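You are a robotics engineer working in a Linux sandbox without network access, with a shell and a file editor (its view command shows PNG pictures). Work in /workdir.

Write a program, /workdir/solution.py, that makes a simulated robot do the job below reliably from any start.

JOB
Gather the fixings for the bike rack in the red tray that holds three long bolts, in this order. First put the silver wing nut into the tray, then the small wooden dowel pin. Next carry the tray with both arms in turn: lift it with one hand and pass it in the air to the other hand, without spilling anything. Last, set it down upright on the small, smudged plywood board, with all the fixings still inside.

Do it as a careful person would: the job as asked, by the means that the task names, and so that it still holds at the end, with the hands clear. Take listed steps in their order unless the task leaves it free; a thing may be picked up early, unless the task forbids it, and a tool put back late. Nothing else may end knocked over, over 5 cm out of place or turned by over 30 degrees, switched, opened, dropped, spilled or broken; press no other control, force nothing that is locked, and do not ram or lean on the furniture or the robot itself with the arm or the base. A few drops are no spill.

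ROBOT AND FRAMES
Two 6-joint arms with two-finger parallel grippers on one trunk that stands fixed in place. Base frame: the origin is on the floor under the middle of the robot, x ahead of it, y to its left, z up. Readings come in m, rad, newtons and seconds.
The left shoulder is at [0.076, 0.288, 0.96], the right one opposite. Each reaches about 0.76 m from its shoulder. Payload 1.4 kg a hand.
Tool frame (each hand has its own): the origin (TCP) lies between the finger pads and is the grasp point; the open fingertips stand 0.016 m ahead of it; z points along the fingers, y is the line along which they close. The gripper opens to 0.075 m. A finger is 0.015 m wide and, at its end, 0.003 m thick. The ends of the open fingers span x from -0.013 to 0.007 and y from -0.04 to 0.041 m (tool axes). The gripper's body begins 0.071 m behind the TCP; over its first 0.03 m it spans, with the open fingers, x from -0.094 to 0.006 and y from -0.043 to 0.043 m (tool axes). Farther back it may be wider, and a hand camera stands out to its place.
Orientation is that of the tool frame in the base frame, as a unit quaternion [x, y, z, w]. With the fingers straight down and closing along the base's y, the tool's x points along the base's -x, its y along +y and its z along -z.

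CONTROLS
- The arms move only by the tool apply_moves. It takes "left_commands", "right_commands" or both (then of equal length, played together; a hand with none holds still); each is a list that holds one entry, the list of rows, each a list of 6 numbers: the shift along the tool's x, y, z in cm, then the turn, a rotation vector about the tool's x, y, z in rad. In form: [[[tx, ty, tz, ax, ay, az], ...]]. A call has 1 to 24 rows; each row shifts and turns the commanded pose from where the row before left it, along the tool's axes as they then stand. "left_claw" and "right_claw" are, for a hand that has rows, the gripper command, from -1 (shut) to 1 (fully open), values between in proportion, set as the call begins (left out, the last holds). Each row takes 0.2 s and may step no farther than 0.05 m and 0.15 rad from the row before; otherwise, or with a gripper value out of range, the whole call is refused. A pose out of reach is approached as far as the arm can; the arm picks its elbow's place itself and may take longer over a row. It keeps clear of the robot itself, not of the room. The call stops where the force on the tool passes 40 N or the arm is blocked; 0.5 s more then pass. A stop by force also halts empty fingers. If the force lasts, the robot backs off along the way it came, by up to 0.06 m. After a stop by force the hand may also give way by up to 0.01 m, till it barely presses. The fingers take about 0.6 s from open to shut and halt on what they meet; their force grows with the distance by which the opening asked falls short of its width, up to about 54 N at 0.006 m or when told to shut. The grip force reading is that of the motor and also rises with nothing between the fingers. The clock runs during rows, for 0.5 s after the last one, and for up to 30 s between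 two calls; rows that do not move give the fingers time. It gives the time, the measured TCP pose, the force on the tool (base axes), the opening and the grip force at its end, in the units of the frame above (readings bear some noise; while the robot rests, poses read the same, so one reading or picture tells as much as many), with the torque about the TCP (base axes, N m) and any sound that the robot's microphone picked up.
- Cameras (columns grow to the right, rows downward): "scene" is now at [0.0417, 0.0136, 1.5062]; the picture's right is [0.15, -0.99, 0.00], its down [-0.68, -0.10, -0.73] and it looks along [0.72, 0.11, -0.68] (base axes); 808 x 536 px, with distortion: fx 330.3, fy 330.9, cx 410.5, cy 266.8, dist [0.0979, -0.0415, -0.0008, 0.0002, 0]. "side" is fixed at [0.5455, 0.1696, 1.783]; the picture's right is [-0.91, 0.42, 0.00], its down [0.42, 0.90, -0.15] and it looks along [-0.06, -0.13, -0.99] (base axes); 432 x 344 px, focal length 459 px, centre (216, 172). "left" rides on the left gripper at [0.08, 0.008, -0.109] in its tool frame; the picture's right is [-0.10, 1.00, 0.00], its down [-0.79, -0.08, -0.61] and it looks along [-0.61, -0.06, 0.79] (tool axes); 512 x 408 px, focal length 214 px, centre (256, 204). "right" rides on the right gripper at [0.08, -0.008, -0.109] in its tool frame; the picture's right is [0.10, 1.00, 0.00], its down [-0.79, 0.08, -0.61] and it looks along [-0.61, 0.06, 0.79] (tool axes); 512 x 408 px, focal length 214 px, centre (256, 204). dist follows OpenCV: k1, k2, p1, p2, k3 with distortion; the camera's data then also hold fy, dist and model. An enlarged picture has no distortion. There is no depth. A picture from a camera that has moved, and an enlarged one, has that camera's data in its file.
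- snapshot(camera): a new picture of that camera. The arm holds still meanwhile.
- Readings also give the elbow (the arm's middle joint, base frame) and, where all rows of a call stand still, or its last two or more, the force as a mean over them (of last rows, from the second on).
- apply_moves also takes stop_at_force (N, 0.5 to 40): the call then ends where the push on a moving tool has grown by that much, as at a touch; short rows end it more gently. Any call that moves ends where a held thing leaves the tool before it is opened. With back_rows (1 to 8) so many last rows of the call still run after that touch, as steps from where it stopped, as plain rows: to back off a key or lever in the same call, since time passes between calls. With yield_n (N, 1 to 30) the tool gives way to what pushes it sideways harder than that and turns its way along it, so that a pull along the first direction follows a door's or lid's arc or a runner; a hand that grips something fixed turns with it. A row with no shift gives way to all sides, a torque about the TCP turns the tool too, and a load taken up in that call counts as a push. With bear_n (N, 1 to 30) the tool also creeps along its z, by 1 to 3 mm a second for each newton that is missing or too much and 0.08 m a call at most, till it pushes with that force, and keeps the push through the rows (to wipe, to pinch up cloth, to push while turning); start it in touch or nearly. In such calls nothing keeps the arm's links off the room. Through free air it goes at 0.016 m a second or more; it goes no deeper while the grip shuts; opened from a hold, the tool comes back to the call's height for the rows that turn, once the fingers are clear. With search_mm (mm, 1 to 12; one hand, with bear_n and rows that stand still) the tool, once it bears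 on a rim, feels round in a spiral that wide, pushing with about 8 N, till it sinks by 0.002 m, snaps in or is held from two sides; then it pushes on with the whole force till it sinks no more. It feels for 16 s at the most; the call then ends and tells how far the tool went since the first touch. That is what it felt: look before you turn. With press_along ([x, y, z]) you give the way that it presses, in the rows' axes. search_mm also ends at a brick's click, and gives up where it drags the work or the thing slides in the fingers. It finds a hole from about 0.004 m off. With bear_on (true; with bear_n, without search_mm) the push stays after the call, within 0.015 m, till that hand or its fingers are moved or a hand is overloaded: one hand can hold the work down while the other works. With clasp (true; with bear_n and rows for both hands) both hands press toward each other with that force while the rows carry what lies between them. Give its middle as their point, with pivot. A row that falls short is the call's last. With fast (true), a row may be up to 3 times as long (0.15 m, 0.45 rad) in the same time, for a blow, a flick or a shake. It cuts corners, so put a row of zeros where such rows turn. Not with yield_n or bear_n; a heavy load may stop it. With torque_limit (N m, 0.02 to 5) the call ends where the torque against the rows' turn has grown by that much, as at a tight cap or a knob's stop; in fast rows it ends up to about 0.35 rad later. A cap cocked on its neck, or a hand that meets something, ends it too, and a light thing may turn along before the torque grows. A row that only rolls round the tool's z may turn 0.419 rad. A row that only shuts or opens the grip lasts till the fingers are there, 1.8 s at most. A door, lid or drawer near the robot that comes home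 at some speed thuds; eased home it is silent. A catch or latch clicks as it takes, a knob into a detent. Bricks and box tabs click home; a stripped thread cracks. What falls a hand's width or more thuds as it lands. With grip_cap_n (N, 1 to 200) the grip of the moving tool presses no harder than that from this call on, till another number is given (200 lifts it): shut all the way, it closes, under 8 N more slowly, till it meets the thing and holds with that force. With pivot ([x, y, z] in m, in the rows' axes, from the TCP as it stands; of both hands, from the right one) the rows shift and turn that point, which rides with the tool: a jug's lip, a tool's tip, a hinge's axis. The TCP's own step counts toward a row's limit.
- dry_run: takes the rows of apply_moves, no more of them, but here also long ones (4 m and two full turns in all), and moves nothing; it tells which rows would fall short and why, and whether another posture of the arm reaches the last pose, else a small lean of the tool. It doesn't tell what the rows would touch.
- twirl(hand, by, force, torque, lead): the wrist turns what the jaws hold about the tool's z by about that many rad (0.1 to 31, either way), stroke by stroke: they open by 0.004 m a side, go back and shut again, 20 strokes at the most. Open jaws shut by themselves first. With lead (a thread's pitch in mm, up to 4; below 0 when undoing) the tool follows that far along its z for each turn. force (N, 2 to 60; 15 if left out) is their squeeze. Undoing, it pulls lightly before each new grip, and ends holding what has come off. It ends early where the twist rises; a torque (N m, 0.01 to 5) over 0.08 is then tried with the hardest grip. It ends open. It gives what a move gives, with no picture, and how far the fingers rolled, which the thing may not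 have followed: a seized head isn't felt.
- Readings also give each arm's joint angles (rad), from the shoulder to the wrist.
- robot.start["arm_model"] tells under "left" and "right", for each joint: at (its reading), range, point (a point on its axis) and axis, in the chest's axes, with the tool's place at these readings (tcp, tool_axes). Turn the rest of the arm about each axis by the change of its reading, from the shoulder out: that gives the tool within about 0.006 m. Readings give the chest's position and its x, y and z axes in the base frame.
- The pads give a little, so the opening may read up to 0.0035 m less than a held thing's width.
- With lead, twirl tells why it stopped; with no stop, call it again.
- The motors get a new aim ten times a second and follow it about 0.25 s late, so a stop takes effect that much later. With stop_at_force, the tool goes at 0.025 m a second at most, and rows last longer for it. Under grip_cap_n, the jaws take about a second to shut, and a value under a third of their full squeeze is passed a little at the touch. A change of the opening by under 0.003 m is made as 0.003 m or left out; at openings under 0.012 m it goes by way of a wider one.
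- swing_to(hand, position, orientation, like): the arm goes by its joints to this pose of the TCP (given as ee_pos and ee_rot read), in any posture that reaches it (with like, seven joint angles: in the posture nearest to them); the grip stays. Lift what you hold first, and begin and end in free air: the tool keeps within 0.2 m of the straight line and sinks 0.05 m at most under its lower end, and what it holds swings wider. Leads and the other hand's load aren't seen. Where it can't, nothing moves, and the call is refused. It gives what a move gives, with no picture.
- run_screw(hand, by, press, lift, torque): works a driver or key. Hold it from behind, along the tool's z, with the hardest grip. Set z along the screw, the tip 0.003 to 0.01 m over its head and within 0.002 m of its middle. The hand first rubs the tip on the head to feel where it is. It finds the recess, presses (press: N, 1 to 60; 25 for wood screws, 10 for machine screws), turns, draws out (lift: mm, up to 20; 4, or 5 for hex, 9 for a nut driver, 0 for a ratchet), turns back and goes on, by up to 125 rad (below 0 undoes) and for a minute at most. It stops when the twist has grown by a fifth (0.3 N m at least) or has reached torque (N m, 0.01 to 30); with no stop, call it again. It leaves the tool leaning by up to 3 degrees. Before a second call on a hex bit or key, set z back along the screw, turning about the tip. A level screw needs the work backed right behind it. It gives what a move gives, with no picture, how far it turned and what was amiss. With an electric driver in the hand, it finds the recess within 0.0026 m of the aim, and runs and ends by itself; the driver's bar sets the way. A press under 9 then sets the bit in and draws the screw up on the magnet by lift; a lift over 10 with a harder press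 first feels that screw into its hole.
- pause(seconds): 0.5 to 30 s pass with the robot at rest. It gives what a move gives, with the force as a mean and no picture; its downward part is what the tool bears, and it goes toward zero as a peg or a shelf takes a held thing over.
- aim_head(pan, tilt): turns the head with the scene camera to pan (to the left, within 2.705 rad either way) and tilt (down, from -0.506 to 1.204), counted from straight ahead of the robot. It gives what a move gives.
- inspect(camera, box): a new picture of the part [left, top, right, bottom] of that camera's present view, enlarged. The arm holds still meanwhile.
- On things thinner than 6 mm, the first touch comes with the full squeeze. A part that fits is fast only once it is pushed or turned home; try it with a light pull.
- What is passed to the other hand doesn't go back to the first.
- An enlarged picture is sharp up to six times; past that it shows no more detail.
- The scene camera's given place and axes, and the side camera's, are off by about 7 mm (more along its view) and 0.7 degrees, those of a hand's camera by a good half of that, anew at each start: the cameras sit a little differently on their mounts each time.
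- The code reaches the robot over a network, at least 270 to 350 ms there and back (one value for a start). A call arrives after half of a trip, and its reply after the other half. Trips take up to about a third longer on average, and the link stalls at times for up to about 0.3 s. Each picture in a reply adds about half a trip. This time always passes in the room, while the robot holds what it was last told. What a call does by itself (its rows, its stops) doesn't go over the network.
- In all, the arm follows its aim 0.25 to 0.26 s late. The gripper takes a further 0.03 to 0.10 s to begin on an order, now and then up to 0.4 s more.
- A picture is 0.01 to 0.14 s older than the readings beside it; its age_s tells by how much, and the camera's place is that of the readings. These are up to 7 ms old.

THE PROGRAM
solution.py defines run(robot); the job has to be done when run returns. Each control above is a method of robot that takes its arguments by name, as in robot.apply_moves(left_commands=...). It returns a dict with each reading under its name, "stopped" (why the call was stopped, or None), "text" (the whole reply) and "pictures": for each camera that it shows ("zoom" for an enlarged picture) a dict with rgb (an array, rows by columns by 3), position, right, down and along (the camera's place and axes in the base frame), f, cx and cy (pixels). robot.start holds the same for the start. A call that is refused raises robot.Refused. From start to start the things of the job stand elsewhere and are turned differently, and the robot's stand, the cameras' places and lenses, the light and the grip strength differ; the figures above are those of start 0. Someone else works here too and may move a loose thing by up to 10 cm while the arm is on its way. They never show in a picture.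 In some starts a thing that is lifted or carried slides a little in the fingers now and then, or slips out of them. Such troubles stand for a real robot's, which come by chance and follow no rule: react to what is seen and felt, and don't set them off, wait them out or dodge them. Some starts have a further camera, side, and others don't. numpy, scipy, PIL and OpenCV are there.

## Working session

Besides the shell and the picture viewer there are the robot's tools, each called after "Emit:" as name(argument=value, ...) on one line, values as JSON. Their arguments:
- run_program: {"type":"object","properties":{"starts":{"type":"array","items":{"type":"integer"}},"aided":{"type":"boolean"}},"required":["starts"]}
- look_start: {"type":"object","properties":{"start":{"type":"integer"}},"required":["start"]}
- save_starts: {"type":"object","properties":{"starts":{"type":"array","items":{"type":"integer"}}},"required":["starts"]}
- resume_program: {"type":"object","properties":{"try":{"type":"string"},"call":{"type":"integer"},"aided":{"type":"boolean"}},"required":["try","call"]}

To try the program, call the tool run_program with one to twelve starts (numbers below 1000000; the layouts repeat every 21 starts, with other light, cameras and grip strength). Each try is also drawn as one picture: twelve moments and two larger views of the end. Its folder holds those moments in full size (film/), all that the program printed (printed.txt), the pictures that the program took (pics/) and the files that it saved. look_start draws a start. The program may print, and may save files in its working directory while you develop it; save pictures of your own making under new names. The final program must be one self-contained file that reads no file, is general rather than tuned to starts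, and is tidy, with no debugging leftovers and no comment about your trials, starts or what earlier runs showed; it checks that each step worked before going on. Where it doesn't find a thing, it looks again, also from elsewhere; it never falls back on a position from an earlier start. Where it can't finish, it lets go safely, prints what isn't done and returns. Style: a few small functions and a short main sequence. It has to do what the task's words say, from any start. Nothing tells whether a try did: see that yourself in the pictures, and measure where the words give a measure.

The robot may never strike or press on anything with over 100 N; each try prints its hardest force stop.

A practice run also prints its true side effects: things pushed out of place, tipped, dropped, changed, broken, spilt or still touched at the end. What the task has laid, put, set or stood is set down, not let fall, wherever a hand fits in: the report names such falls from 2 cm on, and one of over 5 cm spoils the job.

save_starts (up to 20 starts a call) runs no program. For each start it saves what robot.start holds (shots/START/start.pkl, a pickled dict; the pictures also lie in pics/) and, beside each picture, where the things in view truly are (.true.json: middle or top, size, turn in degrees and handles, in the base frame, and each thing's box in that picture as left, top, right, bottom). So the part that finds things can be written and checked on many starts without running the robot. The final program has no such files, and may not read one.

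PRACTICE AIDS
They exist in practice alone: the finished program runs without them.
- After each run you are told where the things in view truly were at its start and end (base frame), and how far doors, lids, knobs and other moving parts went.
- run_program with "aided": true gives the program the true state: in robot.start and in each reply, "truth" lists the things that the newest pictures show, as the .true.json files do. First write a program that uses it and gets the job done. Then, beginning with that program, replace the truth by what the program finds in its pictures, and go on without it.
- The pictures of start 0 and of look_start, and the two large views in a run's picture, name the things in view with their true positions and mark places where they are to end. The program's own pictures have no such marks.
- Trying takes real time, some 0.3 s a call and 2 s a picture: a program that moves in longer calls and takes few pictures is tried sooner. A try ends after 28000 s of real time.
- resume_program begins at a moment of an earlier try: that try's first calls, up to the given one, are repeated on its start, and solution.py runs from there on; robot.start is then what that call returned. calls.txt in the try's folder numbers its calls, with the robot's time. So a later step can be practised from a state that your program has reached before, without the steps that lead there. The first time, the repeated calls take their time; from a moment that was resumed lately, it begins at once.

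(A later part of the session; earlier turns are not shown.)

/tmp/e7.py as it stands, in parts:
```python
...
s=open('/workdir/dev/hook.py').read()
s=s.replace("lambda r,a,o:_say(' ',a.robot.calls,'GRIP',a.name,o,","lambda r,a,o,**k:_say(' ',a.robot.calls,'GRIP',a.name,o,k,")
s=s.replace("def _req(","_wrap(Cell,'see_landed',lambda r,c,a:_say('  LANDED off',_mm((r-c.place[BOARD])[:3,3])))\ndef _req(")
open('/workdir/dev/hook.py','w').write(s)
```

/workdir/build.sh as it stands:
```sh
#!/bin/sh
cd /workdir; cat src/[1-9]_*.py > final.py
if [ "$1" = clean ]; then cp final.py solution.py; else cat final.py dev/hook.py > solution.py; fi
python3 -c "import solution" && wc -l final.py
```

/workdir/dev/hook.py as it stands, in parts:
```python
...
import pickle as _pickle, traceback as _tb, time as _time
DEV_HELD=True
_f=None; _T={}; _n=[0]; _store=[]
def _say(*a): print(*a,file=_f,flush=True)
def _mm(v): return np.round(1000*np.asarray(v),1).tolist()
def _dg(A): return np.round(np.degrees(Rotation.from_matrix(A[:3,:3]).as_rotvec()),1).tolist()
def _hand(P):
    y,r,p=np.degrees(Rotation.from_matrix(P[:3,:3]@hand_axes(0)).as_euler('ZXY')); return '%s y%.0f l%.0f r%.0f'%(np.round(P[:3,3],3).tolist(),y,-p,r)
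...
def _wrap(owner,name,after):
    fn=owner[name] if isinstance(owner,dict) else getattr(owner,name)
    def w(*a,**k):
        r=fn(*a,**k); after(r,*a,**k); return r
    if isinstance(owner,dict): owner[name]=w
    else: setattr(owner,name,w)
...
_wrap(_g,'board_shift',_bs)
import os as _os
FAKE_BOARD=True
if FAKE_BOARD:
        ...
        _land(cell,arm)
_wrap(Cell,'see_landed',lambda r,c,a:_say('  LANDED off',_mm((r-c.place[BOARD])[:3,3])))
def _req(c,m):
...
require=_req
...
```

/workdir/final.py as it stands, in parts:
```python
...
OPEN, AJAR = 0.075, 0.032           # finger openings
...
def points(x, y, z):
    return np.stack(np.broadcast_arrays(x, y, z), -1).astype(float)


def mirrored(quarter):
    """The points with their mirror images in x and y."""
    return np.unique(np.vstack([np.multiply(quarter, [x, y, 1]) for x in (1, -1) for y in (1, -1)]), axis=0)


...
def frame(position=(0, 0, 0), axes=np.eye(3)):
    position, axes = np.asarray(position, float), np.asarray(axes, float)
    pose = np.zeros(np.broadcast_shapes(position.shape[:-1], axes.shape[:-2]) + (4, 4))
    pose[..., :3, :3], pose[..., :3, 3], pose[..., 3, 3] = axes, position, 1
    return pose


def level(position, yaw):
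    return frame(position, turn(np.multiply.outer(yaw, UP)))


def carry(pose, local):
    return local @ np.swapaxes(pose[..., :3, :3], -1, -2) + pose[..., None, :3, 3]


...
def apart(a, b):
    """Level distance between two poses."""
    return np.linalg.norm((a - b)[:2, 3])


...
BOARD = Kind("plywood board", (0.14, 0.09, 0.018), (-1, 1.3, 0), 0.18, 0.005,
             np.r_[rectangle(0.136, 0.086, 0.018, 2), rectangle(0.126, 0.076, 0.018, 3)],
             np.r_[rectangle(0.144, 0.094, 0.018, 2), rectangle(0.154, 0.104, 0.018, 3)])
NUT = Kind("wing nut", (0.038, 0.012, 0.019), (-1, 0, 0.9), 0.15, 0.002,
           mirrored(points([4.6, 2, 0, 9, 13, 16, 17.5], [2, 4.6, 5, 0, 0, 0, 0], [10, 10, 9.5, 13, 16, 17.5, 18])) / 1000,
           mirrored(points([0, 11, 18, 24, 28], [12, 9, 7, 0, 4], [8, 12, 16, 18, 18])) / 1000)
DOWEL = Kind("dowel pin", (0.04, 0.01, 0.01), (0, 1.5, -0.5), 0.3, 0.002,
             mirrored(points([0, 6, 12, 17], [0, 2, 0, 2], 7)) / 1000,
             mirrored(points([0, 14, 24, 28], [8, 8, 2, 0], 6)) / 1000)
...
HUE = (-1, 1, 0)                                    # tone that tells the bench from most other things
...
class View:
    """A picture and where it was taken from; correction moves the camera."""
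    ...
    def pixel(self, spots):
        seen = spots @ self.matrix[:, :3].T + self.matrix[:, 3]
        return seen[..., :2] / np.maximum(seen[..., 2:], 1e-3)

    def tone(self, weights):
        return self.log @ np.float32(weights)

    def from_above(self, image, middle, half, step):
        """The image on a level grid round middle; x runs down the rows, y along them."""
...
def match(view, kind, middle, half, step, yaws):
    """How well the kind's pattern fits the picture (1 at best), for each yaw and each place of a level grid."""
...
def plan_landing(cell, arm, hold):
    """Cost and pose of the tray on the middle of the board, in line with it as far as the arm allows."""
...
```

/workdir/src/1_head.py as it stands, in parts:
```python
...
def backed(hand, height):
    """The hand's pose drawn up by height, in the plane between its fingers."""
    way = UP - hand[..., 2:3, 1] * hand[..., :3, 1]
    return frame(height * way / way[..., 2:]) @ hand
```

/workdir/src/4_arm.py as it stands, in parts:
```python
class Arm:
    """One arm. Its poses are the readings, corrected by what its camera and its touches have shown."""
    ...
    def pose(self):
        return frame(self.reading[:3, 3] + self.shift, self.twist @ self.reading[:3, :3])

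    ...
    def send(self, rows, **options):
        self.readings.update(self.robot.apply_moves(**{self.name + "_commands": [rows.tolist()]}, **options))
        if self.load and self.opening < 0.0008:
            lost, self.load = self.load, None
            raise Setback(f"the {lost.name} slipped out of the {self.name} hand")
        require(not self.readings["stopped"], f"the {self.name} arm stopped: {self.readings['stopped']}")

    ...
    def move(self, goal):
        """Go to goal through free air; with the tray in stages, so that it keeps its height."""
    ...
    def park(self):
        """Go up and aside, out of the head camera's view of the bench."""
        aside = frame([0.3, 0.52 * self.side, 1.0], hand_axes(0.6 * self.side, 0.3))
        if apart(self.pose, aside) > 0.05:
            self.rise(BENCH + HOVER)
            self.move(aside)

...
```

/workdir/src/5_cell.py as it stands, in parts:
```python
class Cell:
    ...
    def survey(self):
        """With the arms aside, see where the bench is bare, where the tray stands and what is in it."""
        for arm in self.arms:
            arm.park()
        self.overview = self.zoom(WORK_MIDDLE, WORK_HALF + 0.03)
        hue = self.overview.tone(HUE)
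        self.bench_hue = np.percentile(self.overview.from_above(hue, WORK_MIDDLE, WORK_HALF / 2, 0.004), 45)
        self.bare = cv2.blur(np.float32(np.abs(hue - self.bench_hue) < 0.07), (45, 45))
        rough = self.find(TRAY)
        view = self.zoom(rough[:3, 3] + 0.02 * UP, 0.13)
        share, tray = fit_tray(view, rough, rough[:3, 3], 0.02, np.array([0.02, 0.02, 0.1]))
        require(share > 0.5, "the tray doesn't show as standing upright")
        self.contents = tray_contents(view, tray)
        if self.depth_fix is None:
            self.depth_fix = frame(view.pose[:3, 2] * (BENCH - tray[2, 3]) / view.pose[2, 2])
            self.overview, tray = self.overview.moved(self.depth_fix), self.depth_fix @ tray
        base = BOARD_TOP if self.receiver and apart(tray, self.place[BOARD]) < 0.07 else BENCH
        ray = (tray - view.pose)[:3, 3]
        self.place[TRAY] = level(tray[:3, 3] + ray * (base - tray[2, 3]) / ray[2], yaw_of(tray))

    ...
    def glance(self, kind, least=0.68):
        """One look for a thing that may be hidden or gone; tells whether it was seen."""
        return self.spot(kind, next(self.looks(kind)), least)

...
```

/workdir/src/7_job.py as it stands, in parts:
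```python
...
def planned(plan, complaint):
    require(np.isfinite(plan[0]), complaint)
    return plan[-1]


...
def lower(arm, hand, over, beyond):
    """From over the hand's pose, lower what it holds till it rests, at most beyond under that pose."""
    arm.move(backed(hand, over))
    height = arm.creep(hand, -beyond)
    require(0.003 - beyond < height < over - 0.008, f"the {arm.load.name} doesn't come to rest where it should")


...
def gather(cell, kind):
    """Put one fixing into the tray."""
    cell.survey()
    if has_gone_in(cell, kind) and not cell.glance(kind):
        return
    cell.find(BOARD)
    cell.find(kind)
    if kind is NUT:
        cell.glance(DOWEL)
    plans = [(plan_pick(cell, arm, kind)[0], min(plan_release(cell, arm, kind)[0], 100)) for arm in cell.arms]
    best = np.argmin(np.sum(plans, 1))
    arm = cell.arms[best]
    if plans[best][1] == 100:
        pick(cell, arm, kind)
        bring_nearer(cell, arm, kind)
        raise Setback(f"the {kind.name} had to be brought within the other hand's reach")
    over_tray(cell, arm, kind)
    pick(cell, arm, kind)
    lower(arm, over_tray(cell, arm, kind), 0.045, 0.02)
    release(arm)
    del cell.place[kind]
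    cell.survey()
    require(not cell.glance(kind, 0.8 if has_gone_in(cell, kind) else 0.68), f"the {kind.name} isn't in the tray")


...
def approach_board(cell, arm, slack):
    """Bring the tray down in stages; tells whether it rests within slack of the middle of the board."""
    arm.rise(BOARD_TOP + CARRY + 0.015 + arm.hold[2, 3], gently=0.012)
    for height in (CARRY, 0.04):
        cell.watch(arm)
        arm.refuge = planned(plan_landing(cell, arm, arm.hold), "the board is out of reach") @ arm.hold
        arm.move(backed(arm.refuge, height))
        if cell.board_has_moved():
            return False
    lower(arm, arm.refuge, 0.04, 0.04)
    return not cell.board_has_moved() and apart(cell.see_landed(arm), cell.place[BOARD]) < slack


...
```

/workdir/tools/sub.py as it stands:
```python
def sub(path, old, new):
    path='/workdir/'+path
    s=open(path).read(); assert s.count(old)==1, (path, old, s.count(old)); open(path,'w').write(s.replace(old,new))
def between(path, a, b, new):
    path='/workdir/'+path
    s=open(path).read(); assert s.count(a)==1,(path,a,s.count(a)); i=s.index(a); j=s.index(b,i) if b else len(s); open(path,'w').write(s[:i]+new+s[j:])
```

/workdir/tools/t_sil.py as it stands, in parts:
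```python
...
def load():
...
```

View /workdir/runs/018_start51/film.png

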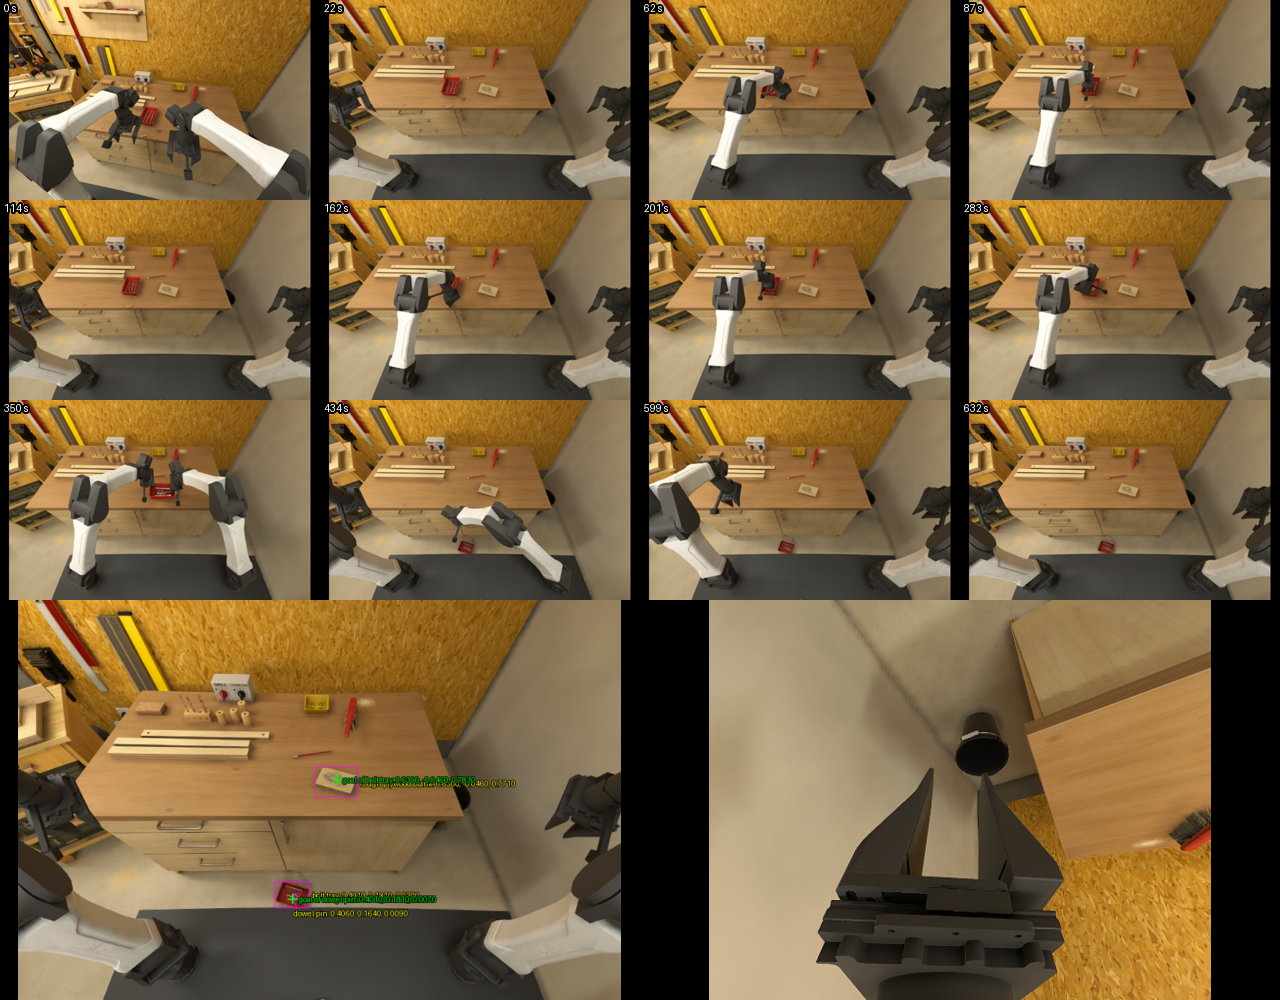

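```bash
cd /workdir; sed -n '326,375p' runs/018_start51/trace.txt | grep -v "TRUTH wing\|TRUTH dowel" | cut -c1-190; grep -n "BOARD\|TRUTH rough" runs/018_start51/trace.txt; cat runs/018_start51/printed.txt; sed -n 184,192p runs/018_start51/calls.txt | cut -c1-300
```

```text
  CREEP left to 20 ends at 21.1
      TRUTH bolt tray [0.643, 0.235, 0.804] 174.0 18
  186 t252 l [0.579, 0.244, 0.857] y85 l35 r-9 err [-0.1, -0.3, -1.6] [-0.0, -0.2, 0.3] room 0.25 op 0.0152 F [3.8, -1.4, -1.6]
      TRUTH bolt tray [0.651, 0.234, 0.782] 173.0 0
   TEXT apply_moves stopped in row 1 (left hand): the held thing left the tool; the commanded pose is now the measured one stopped in row 1 (left hand): the held thing left the tool; the com
  188 GRIP left 0.032 {} -> 0.032 0.0
  189 t256 l [0.584, 0.244, 0.872] y86 l35 r-11 err [-0.7, 0.4, -5.1] [0.1, 0.4, -0.0] room 0.24 op 0.032 F [1.1, 0.1, -0.9]
  190 t257 l [0.584, 0.244, 0.873] y86 l35 r-11 err [-0.1, -0.3, -3.2] [0.1, 0.4, -0.0] room 0.24 op 0.032 F [-2.2, 0.5, -2.8]
  191 t258 l [0.583, 0.244, 0.876] y86 l35 r-11 err [0.4, -0.7, 0.2] [0.0, -0.3, -0.2] room 0.24 op 0.032 F [5.3, -1.2, -0.2]
  192 t259 l [0.582, 0.245, 0.882] y86 l35 r-11 err [-0.7, -0.0, -0.8] [0.1, 0.1, -0.1] room 0.23 op 0.032 F [3.6, -1.0, -1.4]
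  193 t260 l [0.581, 0.245, 0.887] y86 l35 r-11 err [-1.2, 1.4, -2.3] [0.1, 0.4, 0.3] room 0.23 op 0.032 F [-0.4, -0.7, -3.0]
  194 t261 l [0.58, 0.245, 0.891] y86 l35 r-11 err [2.0, -0.1, 2.4] [-0.0, -0.4, 0.2] room 0.22 op 0.032 F [-0.4, 0.8, -2.3]
  195 t262 l [0.579, 0.245, 0.896] y86 l35 r-11 err [2.1, -0.7, 0.4] [0.0, -0.5, -0.1] room 0.22 op 0.032 F [3.6, 0.2, 0.5]
  CREEP left to 30 ends at 30.4
  196 t263 l [0.575, 0.245, 0.916] y86 l35 r-11 err [-2.2, 0.9, -2.5] [0.1, 0.5, -0.2] room 0.19 op 0.032 F [-4.8, 2.7, -3.4]
  197 t268 l [0.3, 0.52, 1.0] y34 l17 r0 err [0.8, 0.7, 1.8] [-0.2, -1.0, 0.1] room 0.46 op 0.032 F [2.4, 0.9, 0.8]
  198 GRIP right 0.075 {} -> 0.075 0.1
  SEARCH  red tray 1.00 [658.6, 238.6, 762.0] yaw 173
  FIT #18 share 1.00 at [657.5, 238.4, 760.0] yaw 172.6 tilt [-1.3, 0.3] moved [-1.1, -0.2, -2.0] [-0.3, -1.3, -0.3]
  SEARCH  plywood board 0.91 [631.5, -45.3, 762.0] yaw 70
  PLAN plan_lift left 0.0 [0.577, 0.248, 0.796] y83 l34 r-10
  PLAN plan_lift right inf [0.683, 0.289, 0.796] y173 l29 r10
  201 GRIP left 0.032 {} -> 0.032 0.1
  PLAN plan_lift left 0.0 [0.577, 0.248, 0.796] y83 l34 r-10
  202 t277 l [0.565, 0.25, 0.871] y83 l34 r-10 err [-2.4, -1.5, 5.4] [-0.5, -0.3, -0.1] room 0.32 op 0.032 F [-7.0, 2.7, -1.1]
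  203 t278 l [0.565, 0.25, 0.871] y83 l34 r-10 err [-0.4, -0.4, -0.2] [-0.0, 0.1, 0.0] room 0.32 op 0.032 F [-7.5, 3.0, -0.2]
  FIT #19 share 0.59 at [76.9, -65.5, 102.5] yaw 97.1 tilt [-31.1, -10.2] moved [7.9, 7.2, 1.0] [0.4, -0.5, 1.7]
  ALIGN left [5.5, 4.6, 5.4] [-0.9, -0.5, 1.5]
  PLAN plan_lift left 0.0 [0.577, 0.248, 0.796] y83 l34 r-10
  205 t280 l [0.568, 0.249, 0.851] y83 l34 r-10 err [1.2, 0.7, 2.8] [-0.3, -0.5, 0.4] room 0.39 op 0.032 F [1.4, 0.5, 1.3]
  FIT #20 share 0.73 at [60.6, -69.6, 86.8] yaw 96.2 tilt [-31.6, -10.2] moved [0.0, 0.0, 0.0] [0.0, -0.0, 0.0]
  ALIGN left [5.5, 4.6, 5.4] [-0.9, -0.5, 1.5]
  207 t282 l [0.571, 0.249, 0.836] y83 l34 r-10 err [-1.0, -0.2, -0.8] [0.1, 0.5, -0.1] room 0.39 op 0.032 F [0.9, 0.8, 0.5]
  208 t283 l [0.572, 0.249, 0.829] y83 l34 r-10 err [0.9, -0.6, 0.8] [0.0, 0.1, -0.1] room 0.40 op 0.032 F [-5.0, 3.1, 0.2]
  209 t284 l [0.573, 0.249, 0.824] y83 l34 r-10 err [2.4, -0.8, 2.5] [-0.1, -0.4, -0.1] room 0.40 op 0.032 F [1.0, 1.3, 1.9]
  210 t285 l [0.573, 0.249, 0.821] y83 l34 r-10 err [-2.6, 0.0, -2.8] [0.1, 0.2, -0.2] room 0.40 op 0.032 F [1.3, -1.0, 1.4]
  211 t286 l [0.575, 0.248, 0.812] y83 l34 r-10 err [-2.6, 0.0, -1.8] [0.1, 0.6, -0.1] room 0.40 op 0.032 F [-7.6, 3.5, 0.4]
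  212 t287 l [0.576, 0.248, 0.804] y83 l34 r-10 err [3.5, 0.3, 2.9] [0.1, -0.8, 0.1] room 0.40 op 0.032 F [-8.4, 2.6, 1.0]
  213 t288 l [0.577, 0.248, 0.801] y83 l34 r-10 err [1.5, 1.1, 1.3] [0.1, -0.3, 0.1] room 0.40 op 0.032 F [-8.2, 1.8, 1.2]
  214 t289 l [0.577, 0.248, 0.796] y83 l34 r-10 err [-0.4, -0.3, -0.6] [0.2, 0.1, -0.1] room 0.40 op 0.032 F [-3.6, 1.8, 0.3]
  CREEP left to 0 ends at -0.5
      TRUTH bolt tray [0.648, 0.234, 0.787] 172.0 4
  215 GRIP left 0.0 {'squeeze': 12} -> 0.0029 13.1
      TRUTH bolt tray [0.648, 0.234, 0.787] 173.0 4
4:      TRUTH rough plywood blank [0.63, -0.046, 0.771] -110.0 0
492:  BOARD #27 at [539.8, -52.6, 762.0] shift [-112.0, -92.0, 0.0]
521:  BOARD #30 at [427.8, -144.6, 762.0] shift [-34.0, 112.0, 0.0]
557:  BOARD #33 at [393.8, -32.6, 762.0] shift [-2.0, 104.0, 0.0]
585:  BOARD #36 at [391.8, 71.4, 762.0] shift [0.0, 112.0, 0.0]
622:  BOARD #39 at [391.8, 183.4, 762.0] shift [0.0, 112.0, 0.0]
Setback: the red tray slipped out of the left hand
Setback: the board is out of reach
Setback: the red tray is nowhere to be seen
Setback: the red tray is nowhere to be seen
Setback: the red tray is nowhere to be seen
Not done: tray passed over and set on the board
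184 249.2 s apply_moves
185 250.3 s apply_moves
186 251.8 s apply_moves
187 253.2 s apply_moves
188 254.5 s apply_moves
189 255.5 s apply_moves
190 256.6 s apply_moves
191 257.6 s apply_moves
192 258.7 s apply_moves
```

```bash
cd /workdir; cat tools/moves.py; python3 tools/moves.py '0[01][0-9]_' | cut -c1-220; cat tools/res.py; ls runs | wc -l
```

```text
"""Things that changed place while no hand held them."""
import sys,glob,re,numpy as np
for d in sorted(glob.glob('runs/%s*'%sys.argv[1]),key=lambda s:(s.split('_')[0],int(s.split('start')[1].split('_')[0]))):
    first={}; held=set(); hand=None; out={}; hist=[]
    for l in open(d+'/trace.txt'):
        m=re.match(r'\s+(\d+) t(\d+) ([lr]) (\[.*?\])',l)
        if m: hist.append((m[2],m[3],np.array(eval(m[4]))))
        m=re.match(r'\s+TRUTH (.*) (\[.*\]) (\S+) (\S+)',l)
        if m:
            p=np.array(eval(m[2])); f=first.setdefault(m[1],(p,float(m[3])))
            if abs(p[2]-f[0][2])>0.0015: held.add(m[1])
            if m[1] not in held and np.linalg.norm(p-f[0])>0.012:
                o=out.setdefault(m[1],[[ (t,a,int(1000*np.linalg.norm(h-f[0]))) for t,a,h in hist[-2:]]]); o[1:]=[np.round(1000*(p-f[0]))[:2],float(m[3])-f[1]]
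    if out: print(d[5:],out)
"""One line per run from the trace's truth lines."""
import sys,glob,re,numpy as np
for d in sorted(glob.glob('runs/%s*'%sys.argv[1]),key=lambda s:(s.split('_')[0],int(s.split('start')[1].split('_')[0]))):
    T={}; first={}; sb=[]; end=''
    for l in open(d+'/trace.txt'):
        m=re.match(r'\s+TRUTH (.*) (\[.*\]) (\S+) (\S+)',l)
        if m: T[m[1]]=(np.array(eval(m[2])),float(m[3]),float(m[4])); first.setdefault(m[1],T[m[1]])
        if l.startswith('!!'): sb.append(l[11:].strip())
        if l.startswith('END'): end=l.strip()
    try:
        t,b=T['bolt tray'],T['rough plywood blank']
        print(d[5:],'off',np.round(1000*(t[0]-b[0])).astype(int),'askew %.0f'%((t[1]-b[1]+90)%180-90),'tilt',t[2],'board moved %.0f'%(1000*np.linalg.norm(b[0]-first['rough plywood blank'][0])),end[4:],sb)
    except KeyError: print(d,end,sb)
95Traceback (most recent call last):
  File "/workdir/tools/moves.py", line 5, in <module>
    for l in open(d+'/trace.txt'):
             ~~~~^^^^^^^^^^^^^^^^
FileNotFoundError: [Errno 2] No such file or directory: 'runs/003_start0/trace.txt'
```

```bash
cd /workdir; ls runs | cut -d_ -f1 | uniq -c | tr '\n' ' '; python3 tools/moves.py '01[0-9]_' | cut -c1-220; python3 tools/moves.py '00[7-9]_' | cut -c1-220
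```

```text
      1 003       6 004       1 005       1 006       1 007       1 008      12 009      12 010       1 011       1 012      10 013      12 014      10 015      10 016       8 017       8 018 013_start23 {'wing nut': [[('44', 'l', 97), ('46', 'l', 47)], array([-35.,  89.]), -2.0]}
013_start24 {'wing nut': [[('44', 'l', 48), ('45', 'l', 48)], array([ 48., -37.]), -1.0]}
014_start23 {'bolt tray': [[('70', 'l', 9), ('71', 'l', 15)], array([-12.,   2.]), 1.0]}
014_start35 {'bolt tray': [[('76', 'r', 26), ('77', 'r', 23)], array([-14., -18.]), 2.0], 'dowel pin': [[('112', 'l', 102), ('113', 'l', 102)], array([-10.,  73.]), 10.0]}
014_start37 {'dowel pin': [[('102', 'l', 102), ('103', 'l', 102)], array([ 14., -84.]), 1.0]}
015_start24 {'wing nut': [[('37', 'l', 97), ('39', 'l', 48)], array([ 24., -66.]), 5.0]}
015_start33 {'wing nut': [[('348', 'l', 28), ('349', 'l', 31)], array([10., 14.]), -25.0]}
015_start41 {'wing nut': [[('30', 'l', 96), ('32', 'l', 97)], array([ 39., -45.]), -4.0]}
015_start43 {'wing nut': [[('39', 'l', 100), ('40', 'l', 49)], array([101., -18.]), 37.0]}
015_start45 {'wing nut': [[('314', 'l', 25), ('315', 'l', 27)], array([ -5., -16.]), 19.0]}
015_start46 {'wing nut': [[('332', 'l', 34), ('333', 'l', 34)], array([20.,  8.]), -3.0]}
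016_start24 {'wing nut': [[('42', 'l', 96), ('45', 'l', 46)], array([-13.,  85.]), -13.0]}
016_start33 {'dowel pin': [[('155', 'l', 101), ('157', 'l', 52)], array([  9., -93.]), -4.0]}
016_start42 {'rough plywood blank': [[('282', 'r', 124), ('283', 'r', 119)], array([ -2., -64.]), 1.0]}
016_start46 {'dowel pin': [[('156', 'l', 102), ('158', 'l', 53)], array([ 18., -59.]), -4.0]}
017_start26 {'dowel pin': [[('132', 'l', 104), ('133', 'l', 103)], array([ 92., -23.]), -7.0]}
017_start35 {'wing nut': [[('71', 'r', 26), ('72', 'r', 26)], array([-9., -9.]), 3.0]}
018_start23 {'bolt tray': [[('209', 'l', 13), ('210', 'l', 14)], array([-12.,   3.]), 2.0]}
018_start49 {'wing nut': [[('40', 'l', 99), ('43', 'l', 100)], array([ 26., -87.]), 40.0]}
018_start50 {'dowel pin': [[('146', 'l', 101), ('148', 'l', 51)], array([59., 10.]), -8.0]}
```

```bash
cd /workdir; cat > tools/slips.py <<'E'
"""Changes of the opening while a thing is held."""
import sys,glob,re
for d in sorted(glob.glob('runs/%s*'%sys.argv[1])):
    held={}; out=[]
    try: lines=open(d+'/trace.txt').readlines()
    except: continue
    for l in lines:
        m=re.match(r'\s+(\d+) GRIP (\w)\w+ (\S+) .*-> (\S+) ',l)
        if m: held[m[2]]=float(m[4]) if float(m[3])==0 else None
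        m=re.match(r'\s+(\d+) t(\d+) ([lr]) (\[.*?\]).* op (\S+) ',l)
        if m and held.get(m[3]) and abs(float(m[5])-held[m[3]])>0.0009:
            out.append((m[1],m[3],m[4],held[m[3]],float(m[5]))); held[m[3]]=float(m[5])
        if 'left the tool' in l: out.append('LEFT')
    if out: print(d[5:],out)
E
python3 tools/slips.py '01' | cut -c1-260
```

```text
013_start30 [('78', 'l', '[0.501, 0.222, 0.867]', 0.0086, 0.0096), ('79', 'l', '[0.655, 0.237, 0.873]', 0.0096, 0.0086)]
017_start35 [('82', 'r', '[0.505, 0.112, 0.787]', 0.013, 0.0115)]
018_start51 [('186', 'l', '[0.579, 0.244, 0.857]', 0.0023, 0.0152), 'LEFT']
```

```bash
cd /workdir; cat > /tmp/e.py <<'E'
from sub import *
H='/workdir/dev/hook.py'
between(H,"import os as _os\n","_wrap(Cell,'see_landed'",'''exec(open('/workdir/dev/options.py').read()) if False else None
#OPTIONS
def _paint(view,board,d):
    im=view.picture['rgb']; c=mirrored(points(.073,.048,[0,.018]))
    def mask(P):
        m=np.zeros(im.shape[:2],np.uint8); cv2.fillConvexPoly(m,cv2.convexHull(np.int32(view.pixel(carry(P,c)))),1); return cv2.dilate(m,np.ones((3,3)))
    q=mirrored(points(.07,.045,[.012])); Hm=cv2.getPerspectiveTransform(np.float32(view.pixel(carry(board,q))),np.float32(view.pixel(carry(d@board,q))))
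    out=im.copy(); out[cv2.dilate(mask(board),np.ones((5,5)))>0]=np.median(im[(cv2.dilate(mask(board),np.ones((25,25)))-cv2.dilate(mask(board),np.ones((7,7))))>0],0)
    m=mask(d@board)>0; out[m]=cv2.warpPerspective(im,Hm,im.shape[1::-1])[m]
    return View(dict(view.picture,rgb=out),view.correction)
if FAKE_BOARD:
    _land=land_tray
    def land_tray(cell,arm):
        if not hasattr(cell,'_faked'):
            rng=np.random.default_rng(int(1e6*abs(cell.place[BOARD][0,3]))); b=cell.place[BOARD]
            for _ in range(200):
                a=rng.uniform(0,6.28); d=frame(rng.uniform(.05,.1)*np.array([np.cos(a),np.sin(a),0])); p=(d@b)[:3,3]
                d=level(p,rng.normal(0,.25))@frame(-b[:3,3]); hue=cell.overview.from_above(cell.overview.tone(HUE),p,.06,.01)-cell.bench_hue
                if .42<p[0]<.68 and -.33<p[1]<.05 and np.abs(cell.overview.from_above(cell.overview.tone(HUE),p-[.07,0,0],.02,.01)-cell.bench_hue).mean()<.06: break
            cell._faked=1; cell.place[BOARD]=d@b; cell.overview=_paint(cell.overview,b,d); _say('  FAKE board',_mm(p-b[:3,3]),_dg(d))
            if hasattr(cell,'board_seen'): cell.board_seen=d@b
        _land(cell,arm)
if FAKE_SLIP:
    _send=Arm.send; _slip={}
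    def send(a,rows,**k):
        if a.load and a.load.name.split()[-1] in FAKE_SLIP and not k:
            key=a.load.name; s=_slip.setdefault(key,[np.random.default_rng(int(1e6*abs(a.pose[0,3]))).integers(*FAKE_SLIP[key.split()[-1]])]); s[0]-=1
            if s[0]==0:
                _say('  FAKE slip',key,a.name,_hand(a.pose)); z=[[[0]*6]]
                a.robot.apply_moves(**{a.name+'_commands':z,a.name+'_claw':2*(a.opening+.013)/OPEN-1}); a.robot.apply_moves(**{a.name+'_commands':z,a.name+'_claw':-1})
        _send(a,rows,**k)
    Arm.send=send
if SKIP_GATHER:
    def gather(cell,kind): pass
if FAKE_RELAY:
    _pr=plan_release; _pp=plan_pick; _rl={}
    def plan_release(cell,arm,kind):
        r=_pr(cell,arm,kind); return (np.inf,r[1]) if arm.name=='right' else r
    def plan_pick(cell,arm,kind):
        r=_pp(cell,arm,kind); p=_rl.setdefault(kind,cell.place[kind])
        return (np.inf,r[1]) if arm.name=='left' and apart(p,cell.place[kind])<.03 and np.isfinite(_pp(cell,cell.arms[1],kind)[0]) else r
''')
sub(H,"exec(open('/workdir/dev/options.py').read()) if False else None\n#OPTIONS\n","")
sub(H,"DEV_HELD=True\n","")
A='/workdir/src/4_arm.py'
sub(A,'''        if self.load and self.opening < 0.0008:
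''','''        if self.load and (self.opening < 0.0008 or "left the tool" in str(self.readings["stopped"])):
''')
E
cd tools; cat sub.py; PYTHONPATH=. python3 /tmp/e.py; cd ..
cat > dev/options.py <<'E'


DEV_HELD=False; FAKE_BOARD=True; FAKE_SLIP={}; SKIP_GATHER=True; FAKE_RELAY=False
E
sed -i 's#cat final.py dev/hook.py#cat final.py dev/options.py dev/hook.py#' build.sh; ./build.sh; grep -n "see_landed" dev/hook.py
```

```text
def sub(path, old, new):
    path='/workdir/'+path
    s=open(path).read(); assert s.count(old)==1, (path, old, s.count(old)); open(path,'w').write(s.replace(old,new))
def between(path, a, b, new):
    path='/workdir/'+path
    s=open(path).read(); assert s.count(a)==1,(path,a,s.count(a)); i=s.index(a); j=s.index(b,i) if b else len(s); open(path,'w').write(s[:i]+new+s[j:])
978 final.py
77:_wrap(Cell,'see_landed',lambda r,c,a:_say('  LANDED off',_mm((r-c.place[BOARD])[:3,3])))Traceback (most recent call last):
  File "/tmp/e.py", line 3, in <module>
    between(H,"import os as _os\n","_wrap(Cell,'see_landed'",'''exec(open('/workdir/dev/options.py').read()) if False else None
    ~~~~~~~^^^^^^^^^^^^^^^^^^^^^^^^^^^^^^^^^^^^^^^^^^^^^^^^^^^^^^^^^^^^^^^^^^^^^^^^^^^^^^^^^^^^^^^^^^^^^^^^^^^^^^^^^^^^^^^^^^^^
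    #OPTIONS
    ^^^^^^^^
    ...<38 lines>...
            return (np.inf,r[1]) if arm.name=='left' and apart(p,cell.place[kind])<.03 and np.isfinite(_pp(cell,cell.arms[1],kind)[0]) else r
            ^^^^^^^^^^^^^^^^^^^^^^^^^^^^^^^^^^^^^^^^^^^^^^^^^^^^^^^^^^^^^^^^^^^^^^^^^^^^^^^^^^^^^^^^^^^^^^^^^^^^^^^^^^^^^^^^^^^^^^^^^^^^^^^^^
    ''')
    ^^^^
  File "/workdir/tools/sub.py", line 6, in between
    s=open(path).read(); assert s.count(a)==1,(path,a,s.count(a)); i=s.index(a); j=s.index(b,i) if b else len(s); open(path,'w').write(s[:i]+new+s[j:])
      ~~~~^^^^^^
FileNotFoundError: [Errno 2] No such file or directory: '/workdir//workdir/dev/hook.py'
```

```bash
cd /workdir; sed -i "s#H='/workdir/dev/hook.py'#H='dev/hook.py'#; s#A='/workdir/src/4_arm.py'#A='src/4_arm.py'#" /tmp/e.py; cat >> /tmp/e.py <<'E'
J='src/7_job.py'
sub(J,'''        arm.refuge = planned(plan_landing(cell, arm, arm.hold), "the board is out of reach") @ arm.hold
        arm.move(backed(arm.refuge, height))
''','''        hand = planned(plan_landing(cell, arm, arm.hold), "the board is out of reach") @ arm.hold
        arm.move(backed(hand, height))
''')
sub(J,"lower(arm, arm.refuge, 0.04, 0.04)","lower(arm, hand, 0.04, 0.04)")
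sub('src/5_cell.py','''        for arm in self.arms:
            arm.park()
        self.overview =''','''        for arm in self.arms:
            require(not arm.load, f"the {arm.name} hand is still full")
            arm.park()
        self.overview =''')
E
cd tools; PYTHONPATH=. python3 /tmp/e.py; cd ..; ./build.sh; head -8 dev/hook.py | cut -c1-100
```

```text
979 final.py


# ======== practice-only logging ========
import pickle as _pickle, traceback as _tb, time as _time
_f=None; _T={}; _n=[0]; _store=[]
def _say(*a): print(*a,file=_f,flush=True)
def _mm(v): return np.round(1000*np.asarray(v),1).tolist()
def _dg(A): return np.round(np.degrees(Rotation.from_matrix(A[:3,:3]).as_rotvec()),1).tolist()
```

Emit:
run_program(starts=[23,51,24,26,33,35,39,40], aided=true)

```text
start 23: the program ran to its end; ended at 170 s after 130 calls; force stops 0; side effects: none; picture: runs/019_start23/film.png
truly, at the start (base frame, m): wing nut middle [0.567, 0.032, 0.772], turned 12.0 degrees; bolt tray middle [0.674, 0.163, 0.782], turned -97.0 degrees; dowel pin middle [0.55, 0.241, 0.767], turned 32.0 degrees; rough plywood blank middle [0.543, -0.076, 0.771], turned -3.0 degrees; long bolt middle [0.646, 0.164, 0.773], turned -97.0 degrees; long bolt middle [0.674, 0.165, 0.773], turned 83.0 degrees; long bolt middle [0.702, 0.157, 0.773], turned -97.0 degrees
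truly, at the end (base frame, m): wing nut middle [0.567, 0.032, 0.772], turned 12.0 degrees; bolt tray middle [0.547, -0.087, 0.8], turned -165.0 degrees; dowel pin middle [0.55, 0.241, 0.767], turned 32.0 degrees; rough plywood blank middle [0.543, -0.076, 0.771], turned -3.0 degrees
truly, parts that move: top bench drawer slides from 0 (shut) to 400 (open) mm: 0 at the start, 0 to 0 on the way, 0 at the end; bench cupboard door turns from 0 (shut) to 105 (open) degrees: 0 at the start, 0 to 0 on the way, 0 at the end
Done.

start 51: the program ran to its end; ended at 209 s after 168 calls; force stops 0; side effects: none; picture: runs/019_start51/film.png
truly, at the start (base frame, m): wing nut middle [0.549, 0.133, 0.772], turned 110.0 degrees; bolt tray middle [0.66, 0.236, 0.782], turned 176.0 degrees; dowel pin middle [0.49, 0.228, 0.767], turned -67.0 degrees; rough plywood blank middle [0.63, -0.046, 0.771], turned -110.0 degrees; long bolt middle [0.662, 0.236, 0.773], turned -4.0 degrees; long bolt middle [0.656, 0.208, 0.773], turned 176.0 degrees; long bolt middle [0.66, 0.264, 0.773], turned 176.0 degrees
truly, at the end (base frame, m): wing nut middle [0.549, 0.133, 0.772], turned 110.0 degrees; bolt tray middle [0.644, -0.046, 0.8], turned 62.0 degrees; dowel pin middle [0.49, 0.228, 0.767], turned -67.0 degrees; rough plywood blank middle [0.63, -0.046, 0.771], turned -110.0 degrees
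truly, parts that move: top bench drawer slides from 0 (shut) to 400 (open) mm: 0 at the start, 0 to 0 on the way, 0 at the end; bench cupboard door turns from 0 (shut) to 105 (open) degrees: 0 at the start, 0 to 0 on the way, 0 at the end
Done.

start 24: the program ran to its end; ended at 163 s after 137 calls; force stops 0; side effects: none; picture: runs/019_start24/film.png
truly, at the start (base frame, m): wing nut middle [0.545, -0.044, 0.772], turned -48.0 degrees; bolt tray middle [0.629, 0.117, 0.782], turned -95.0 degrees; dowel pin middle [0.459, -0.017, 0.767], turned -15.0 degrees; rough plywood blank middle [0.509, -0.27, 0.771], turned -71.0 degrees; long bolt middle [0.601, 0.117, 0.773], turned -95.0 degrees; long bolt middle [0.629, 0.119, 0.773], turned 85.0 degrees
truly, at the end (base frame, m): wing nut middle [0.545, -0.044, 0.772], turned -48.0 degrees; bolt tray middle [0.519, -0.269, 0.8], turned -104.0 degrees; dowel pin middle [0.459, -0.017, 0.767], turned -15.0 degrees; rough plywood blank middle [0.509, -0.27, 0.771], turned -71.0 degrees; long bolt middle [0.489, -0.265, 0.791], turned -106.0 degrees; long bolt middle [0.518, -0.267, 0.791], turned 74.0 degrees; long bolt middle [0.543, -0.28, 0.791], turned -106.0 degrees
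Done.

start 26: the program ran to its end; ended at 199 s after 165 calls; force stops 0; side effects: none; picture: runs/019_start26/film.png
truly, at the start (base frame, m): wing nut middle [0.456, 0.103, 0.772], turned 95.0 degrees; bolt tray middle [0.597, 0.149, 0.782], turned -172.0 degrees; dowel pin middle [0.461, 0.305, 0.767], turned 133.0 degrees; rough plywood blank middle [0.583, -0.113, 0.771], turned -50.0 degrees; long bolt middle [0.591, 0.176, 0.773], turned -172.0 degrees; long bolt middle [0.599, 0.149, 0.773], turned 8.0 degrees; long bolt middle [0.599, 0.121, 0.773], turned -172.0 degrees
truly, at the end (base frame, m): wing nut middle [0.456, 0.103, 0.772], turned 95.0 degrees; bolt tray middle [0.599, -0.113, 0.8], turned 139.0 degrees; dowel pin middle [0.461, 0.305, 0.767], turned 133.0 degrees; rough plywood blank middle [0.583, -0.113, 0.771], turned -50.0 degrees
truly, parts that move: top bench drawer slides from 0 (shut) to 400 (open) mm: 0 at the start, 0 to 0 on the way, 0 at the end; bench cupboard door turns from 0 (shut) to 105 (open) degrees: 0 at the start, 0 to 0 on the way, 0 at the end
Done.

start 33: the program ran to its end; ended at 158 s after 130 calls; force stops 0; side effects: none; picture: runs/019_start33/film.png
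truly, at the start (base frame, m): wing nut middle [0.543, -0.012, 0.772], turned 8.0 degrees; bolt tray middle [0.605, 0.214, 0.782], turned 95.0 degrees; dowel pin middle [0.465, 0.225, 0.767], turned -31.0 degrees; rough plywood blank middle [0.5, -0.274, 0.771], turned -143.0 degrees; long bolt middle [0.577, 0.214, 0.773], turned 96.0 degrees; long bolt middle [0.605, 0.212, 0.773], turned -84.0 degrees; long bolt middle [0.633, 0.219, 0.773], turned 96.0 degrees
truly, at the end (base frame, m): wing nut middle [0.543, -0.012, 0.772], turned 8.0 degrees; bolt tray middle [0.508, -0.273, 0.8], turned 43.0 degrees; dowel pin middle [0.465, 0.225, 0.767], turned -31.0 degrees; rough plywood blank middle [0.5, -0.274, 0.771], turned -143.0 degrees; long bolt middle [0.526, -0.291, 0.791], turned 41.0 degrees; long bolt middle [0.489, -0.25, 0.791], turned 41.0 degrees; long bolt middle [0.504, -0.274, 0.791], turned -139.0 degrees
truly, parts that move: top bench drawer slides from 0 (shut) to 400 (open) mm: 0 at the start, 0 to 0 on the way, 0 at the end
Done.

start 35: the program ran to its end; ended at 155 s after 125 calls; force stops 0; side effects: none; picture: runs/019_start35/film.png
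truly, at the start (base frame, m): wing nut middle [0.575, -0.058, 0.772], turned -55.0 degrees; bolt tray middle [0.528, 0.114, 0.782], turned 0.0 degrees; dowel pin middle [0.471, 0.2, 0.767], turned 159.0 degrees; rough plywood blank middle [0.636, -0.23, 0.771], turned -86.0 degrees; long bolt middle [0.53, 0.142, 0.773], turned 0.0 degrees; long bolt middle [0.526, 0.114, 0.773], turned -180.0 degrees; long bolt middle [0.53, 0.086, 0.773], turned 0.0 degrees
truly, at the end (base frame, m): wing nut middle [0.575, -0.058, 0.772], turned -55.0 degrees; bolt tray middle [0.648, -0.234, 0.8], turned -74.0 degrees; dowel pin middle [0.471, 0.2, 0.767], turned 159.0 degrees; rough plywood blank middle [0.636, -0.23, 0.771], turned -86.0 degrees
Done.

start 39: the program ran to its end; ended at 157 s after 122 calls; force stops 0; side effects: none; picture: runs/019_start39/film.png
truly, at the start (base frame, m): wing nut middle [0.485, -0.04, 0.772], turned -93.0 degrees; bolt tray middle [0.591, 0.16, 0.782], turned 121.0 degrees; dowel pin middle [0.439, 0.017, 0.767], turned -110.0 degrees; rough plywood blank middle [0.54, -0.323, 0.771], turned -30.0 degrees; long bolt middle [0.566, 0.148, 0.773], turned 121.0 degrees; long bolt middle [0.592, 0.158, 0.773], turned -59.0 degrees; long bolt middle [0.614, 0.176, 0.773], turned 121.0 degrees
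truly, at the end (base frame, m): wing nut middle [0.485, -0.04, 0.772], turned -93.0 degrees; bolt tray middle [0.542, -0.332, 0.8], turned 119.0 degrees; dowel pin middle [0.439, 0.017, 0.767], turned -110.0 degrees; rough plywood blank middle [0.54, -0.323, 0.771], turned -30.0 degrees; long bolt middle [0.523, -0.341, 0.791], turned 125.0 degrees; long bolt middle [0.549, -0.331, 0.791], turned -54.0 degrees; long bolt middle [0.57, -0.311, 0.791], turned 125.0 degrees
Done.

start 40: the program ran to its end; ended at 172 s after 136 calls; force stops 0; side effects: none; picture: runs/019_start40/film.png
truly, at the start (base frame, m): wing nut middle [0.497, 0.273, 0.772], turned 99.0 degrees; bolt tray middle [0.592, 0.115, 0.782], turned -168.0 degrees; dowel pin middle [0.514, 0.364, 0.767], turned -14.0 degrees; rough plywood blank middle [0.648, -0.106, 0.771], turned -19.0 degrees; long bolt middle [0.594, 0.115, 0.773], turned 12.0 degrees; long bolt middle [0.595, 0.087, 0.773], turned -168.0 degrees; long bolt middle [0.584, 0.142, 0.773], turned -168.0 degrees
truly, at the end (base frame, m): wing nut middle [0.497, 0.273, 0.772], turned 99.0 degrees; bolt tray middle [0.65, -0.098, 0.8], turned 163.0 degrees; dowel pin middle [0.514, 0.364, 0.767], turned -14.0 degrees; rough plywood blank middle [0.648, -0.106, 0.771], turned -19.0 degrees
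truly, parts that move: bench cupboard door turns from 0 (shut) to 105 (open) degrees: 0 at the start, 0 to 0 on the way, 0 at the end
Done.
```

```bash
cd /workdir; grep -h "LANDED\|FAKE" runs/019_*/trace.txt | tr '\n' ';' | cut -c1-1500; echo; cat > dev/options.py <<'E'


DEV_HELD=False; FAKE_BOARD=False; FAKE_SLIP={'tray':(10,42),'nut':(3,20),'pin':(3,20)}; SKIP_GATHER=False; FAKE_RELAY=False
E
cat > /tmp/e.py <<'E'
from sub import *
J='src/7_job.py'
sub(J,'''    cell.survey()
    if cell.receiver:
''','''    cell.survey()
    for kind in (NUT, DOWEL):
        if cell.glance(kind, 0.8):
            gather(cell, kind)
    if cell.receiver:
''')
E
cd tools; PYTHONPATH=. python3 /tmp/e.py; cd ..; ./build.sh
```

```text
  FAKE board [34.6, 88.8, 0.0] [0.0, 0.0, -11.2];  LANDED off [3.8, -0.3, 17.3];  FAKE board [25.1, -59.3, 0.0] [0.0, 0.0, -33.2];  LANDED off [5.5, 3.2, 17.9];  FAKE board [-14.0, 63.6, 0.0] [0.0, 0.0, 8.7];  LANDED off [13.3, 0.5, 18.1];  LANDED off [9.6, -1.2, 18.3];  FAKE board [58.8, 61.2, 0.0] [0.0, 0.0, 6.7];  LANDED off [8.2, -0.5, 17.3];  FAKE board [-44.0, -26.5, 0.0] [0.0, 0.0, 9.4];  LANDED off [4.2, -0.5, 18.6];  FAKE board [-34.4, 53.7, 0.0] [0.0, 0.0, -10.9];  LANDED off [1.2, -0.7, 16.8];  FAKE board [-37.2, -85.3, 0.0] [0.0, 0.0, 2.0];  LANDED off [1.1, 4.6, 17.9];  FAKE board [-52.8, -22.7, 0.0] [0.0, 0.0, -7.6];  LANDED off [13.7, -3.0, 18.6];  LANDED off [9.8, -1.2, 18.7];

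982 final.py
```

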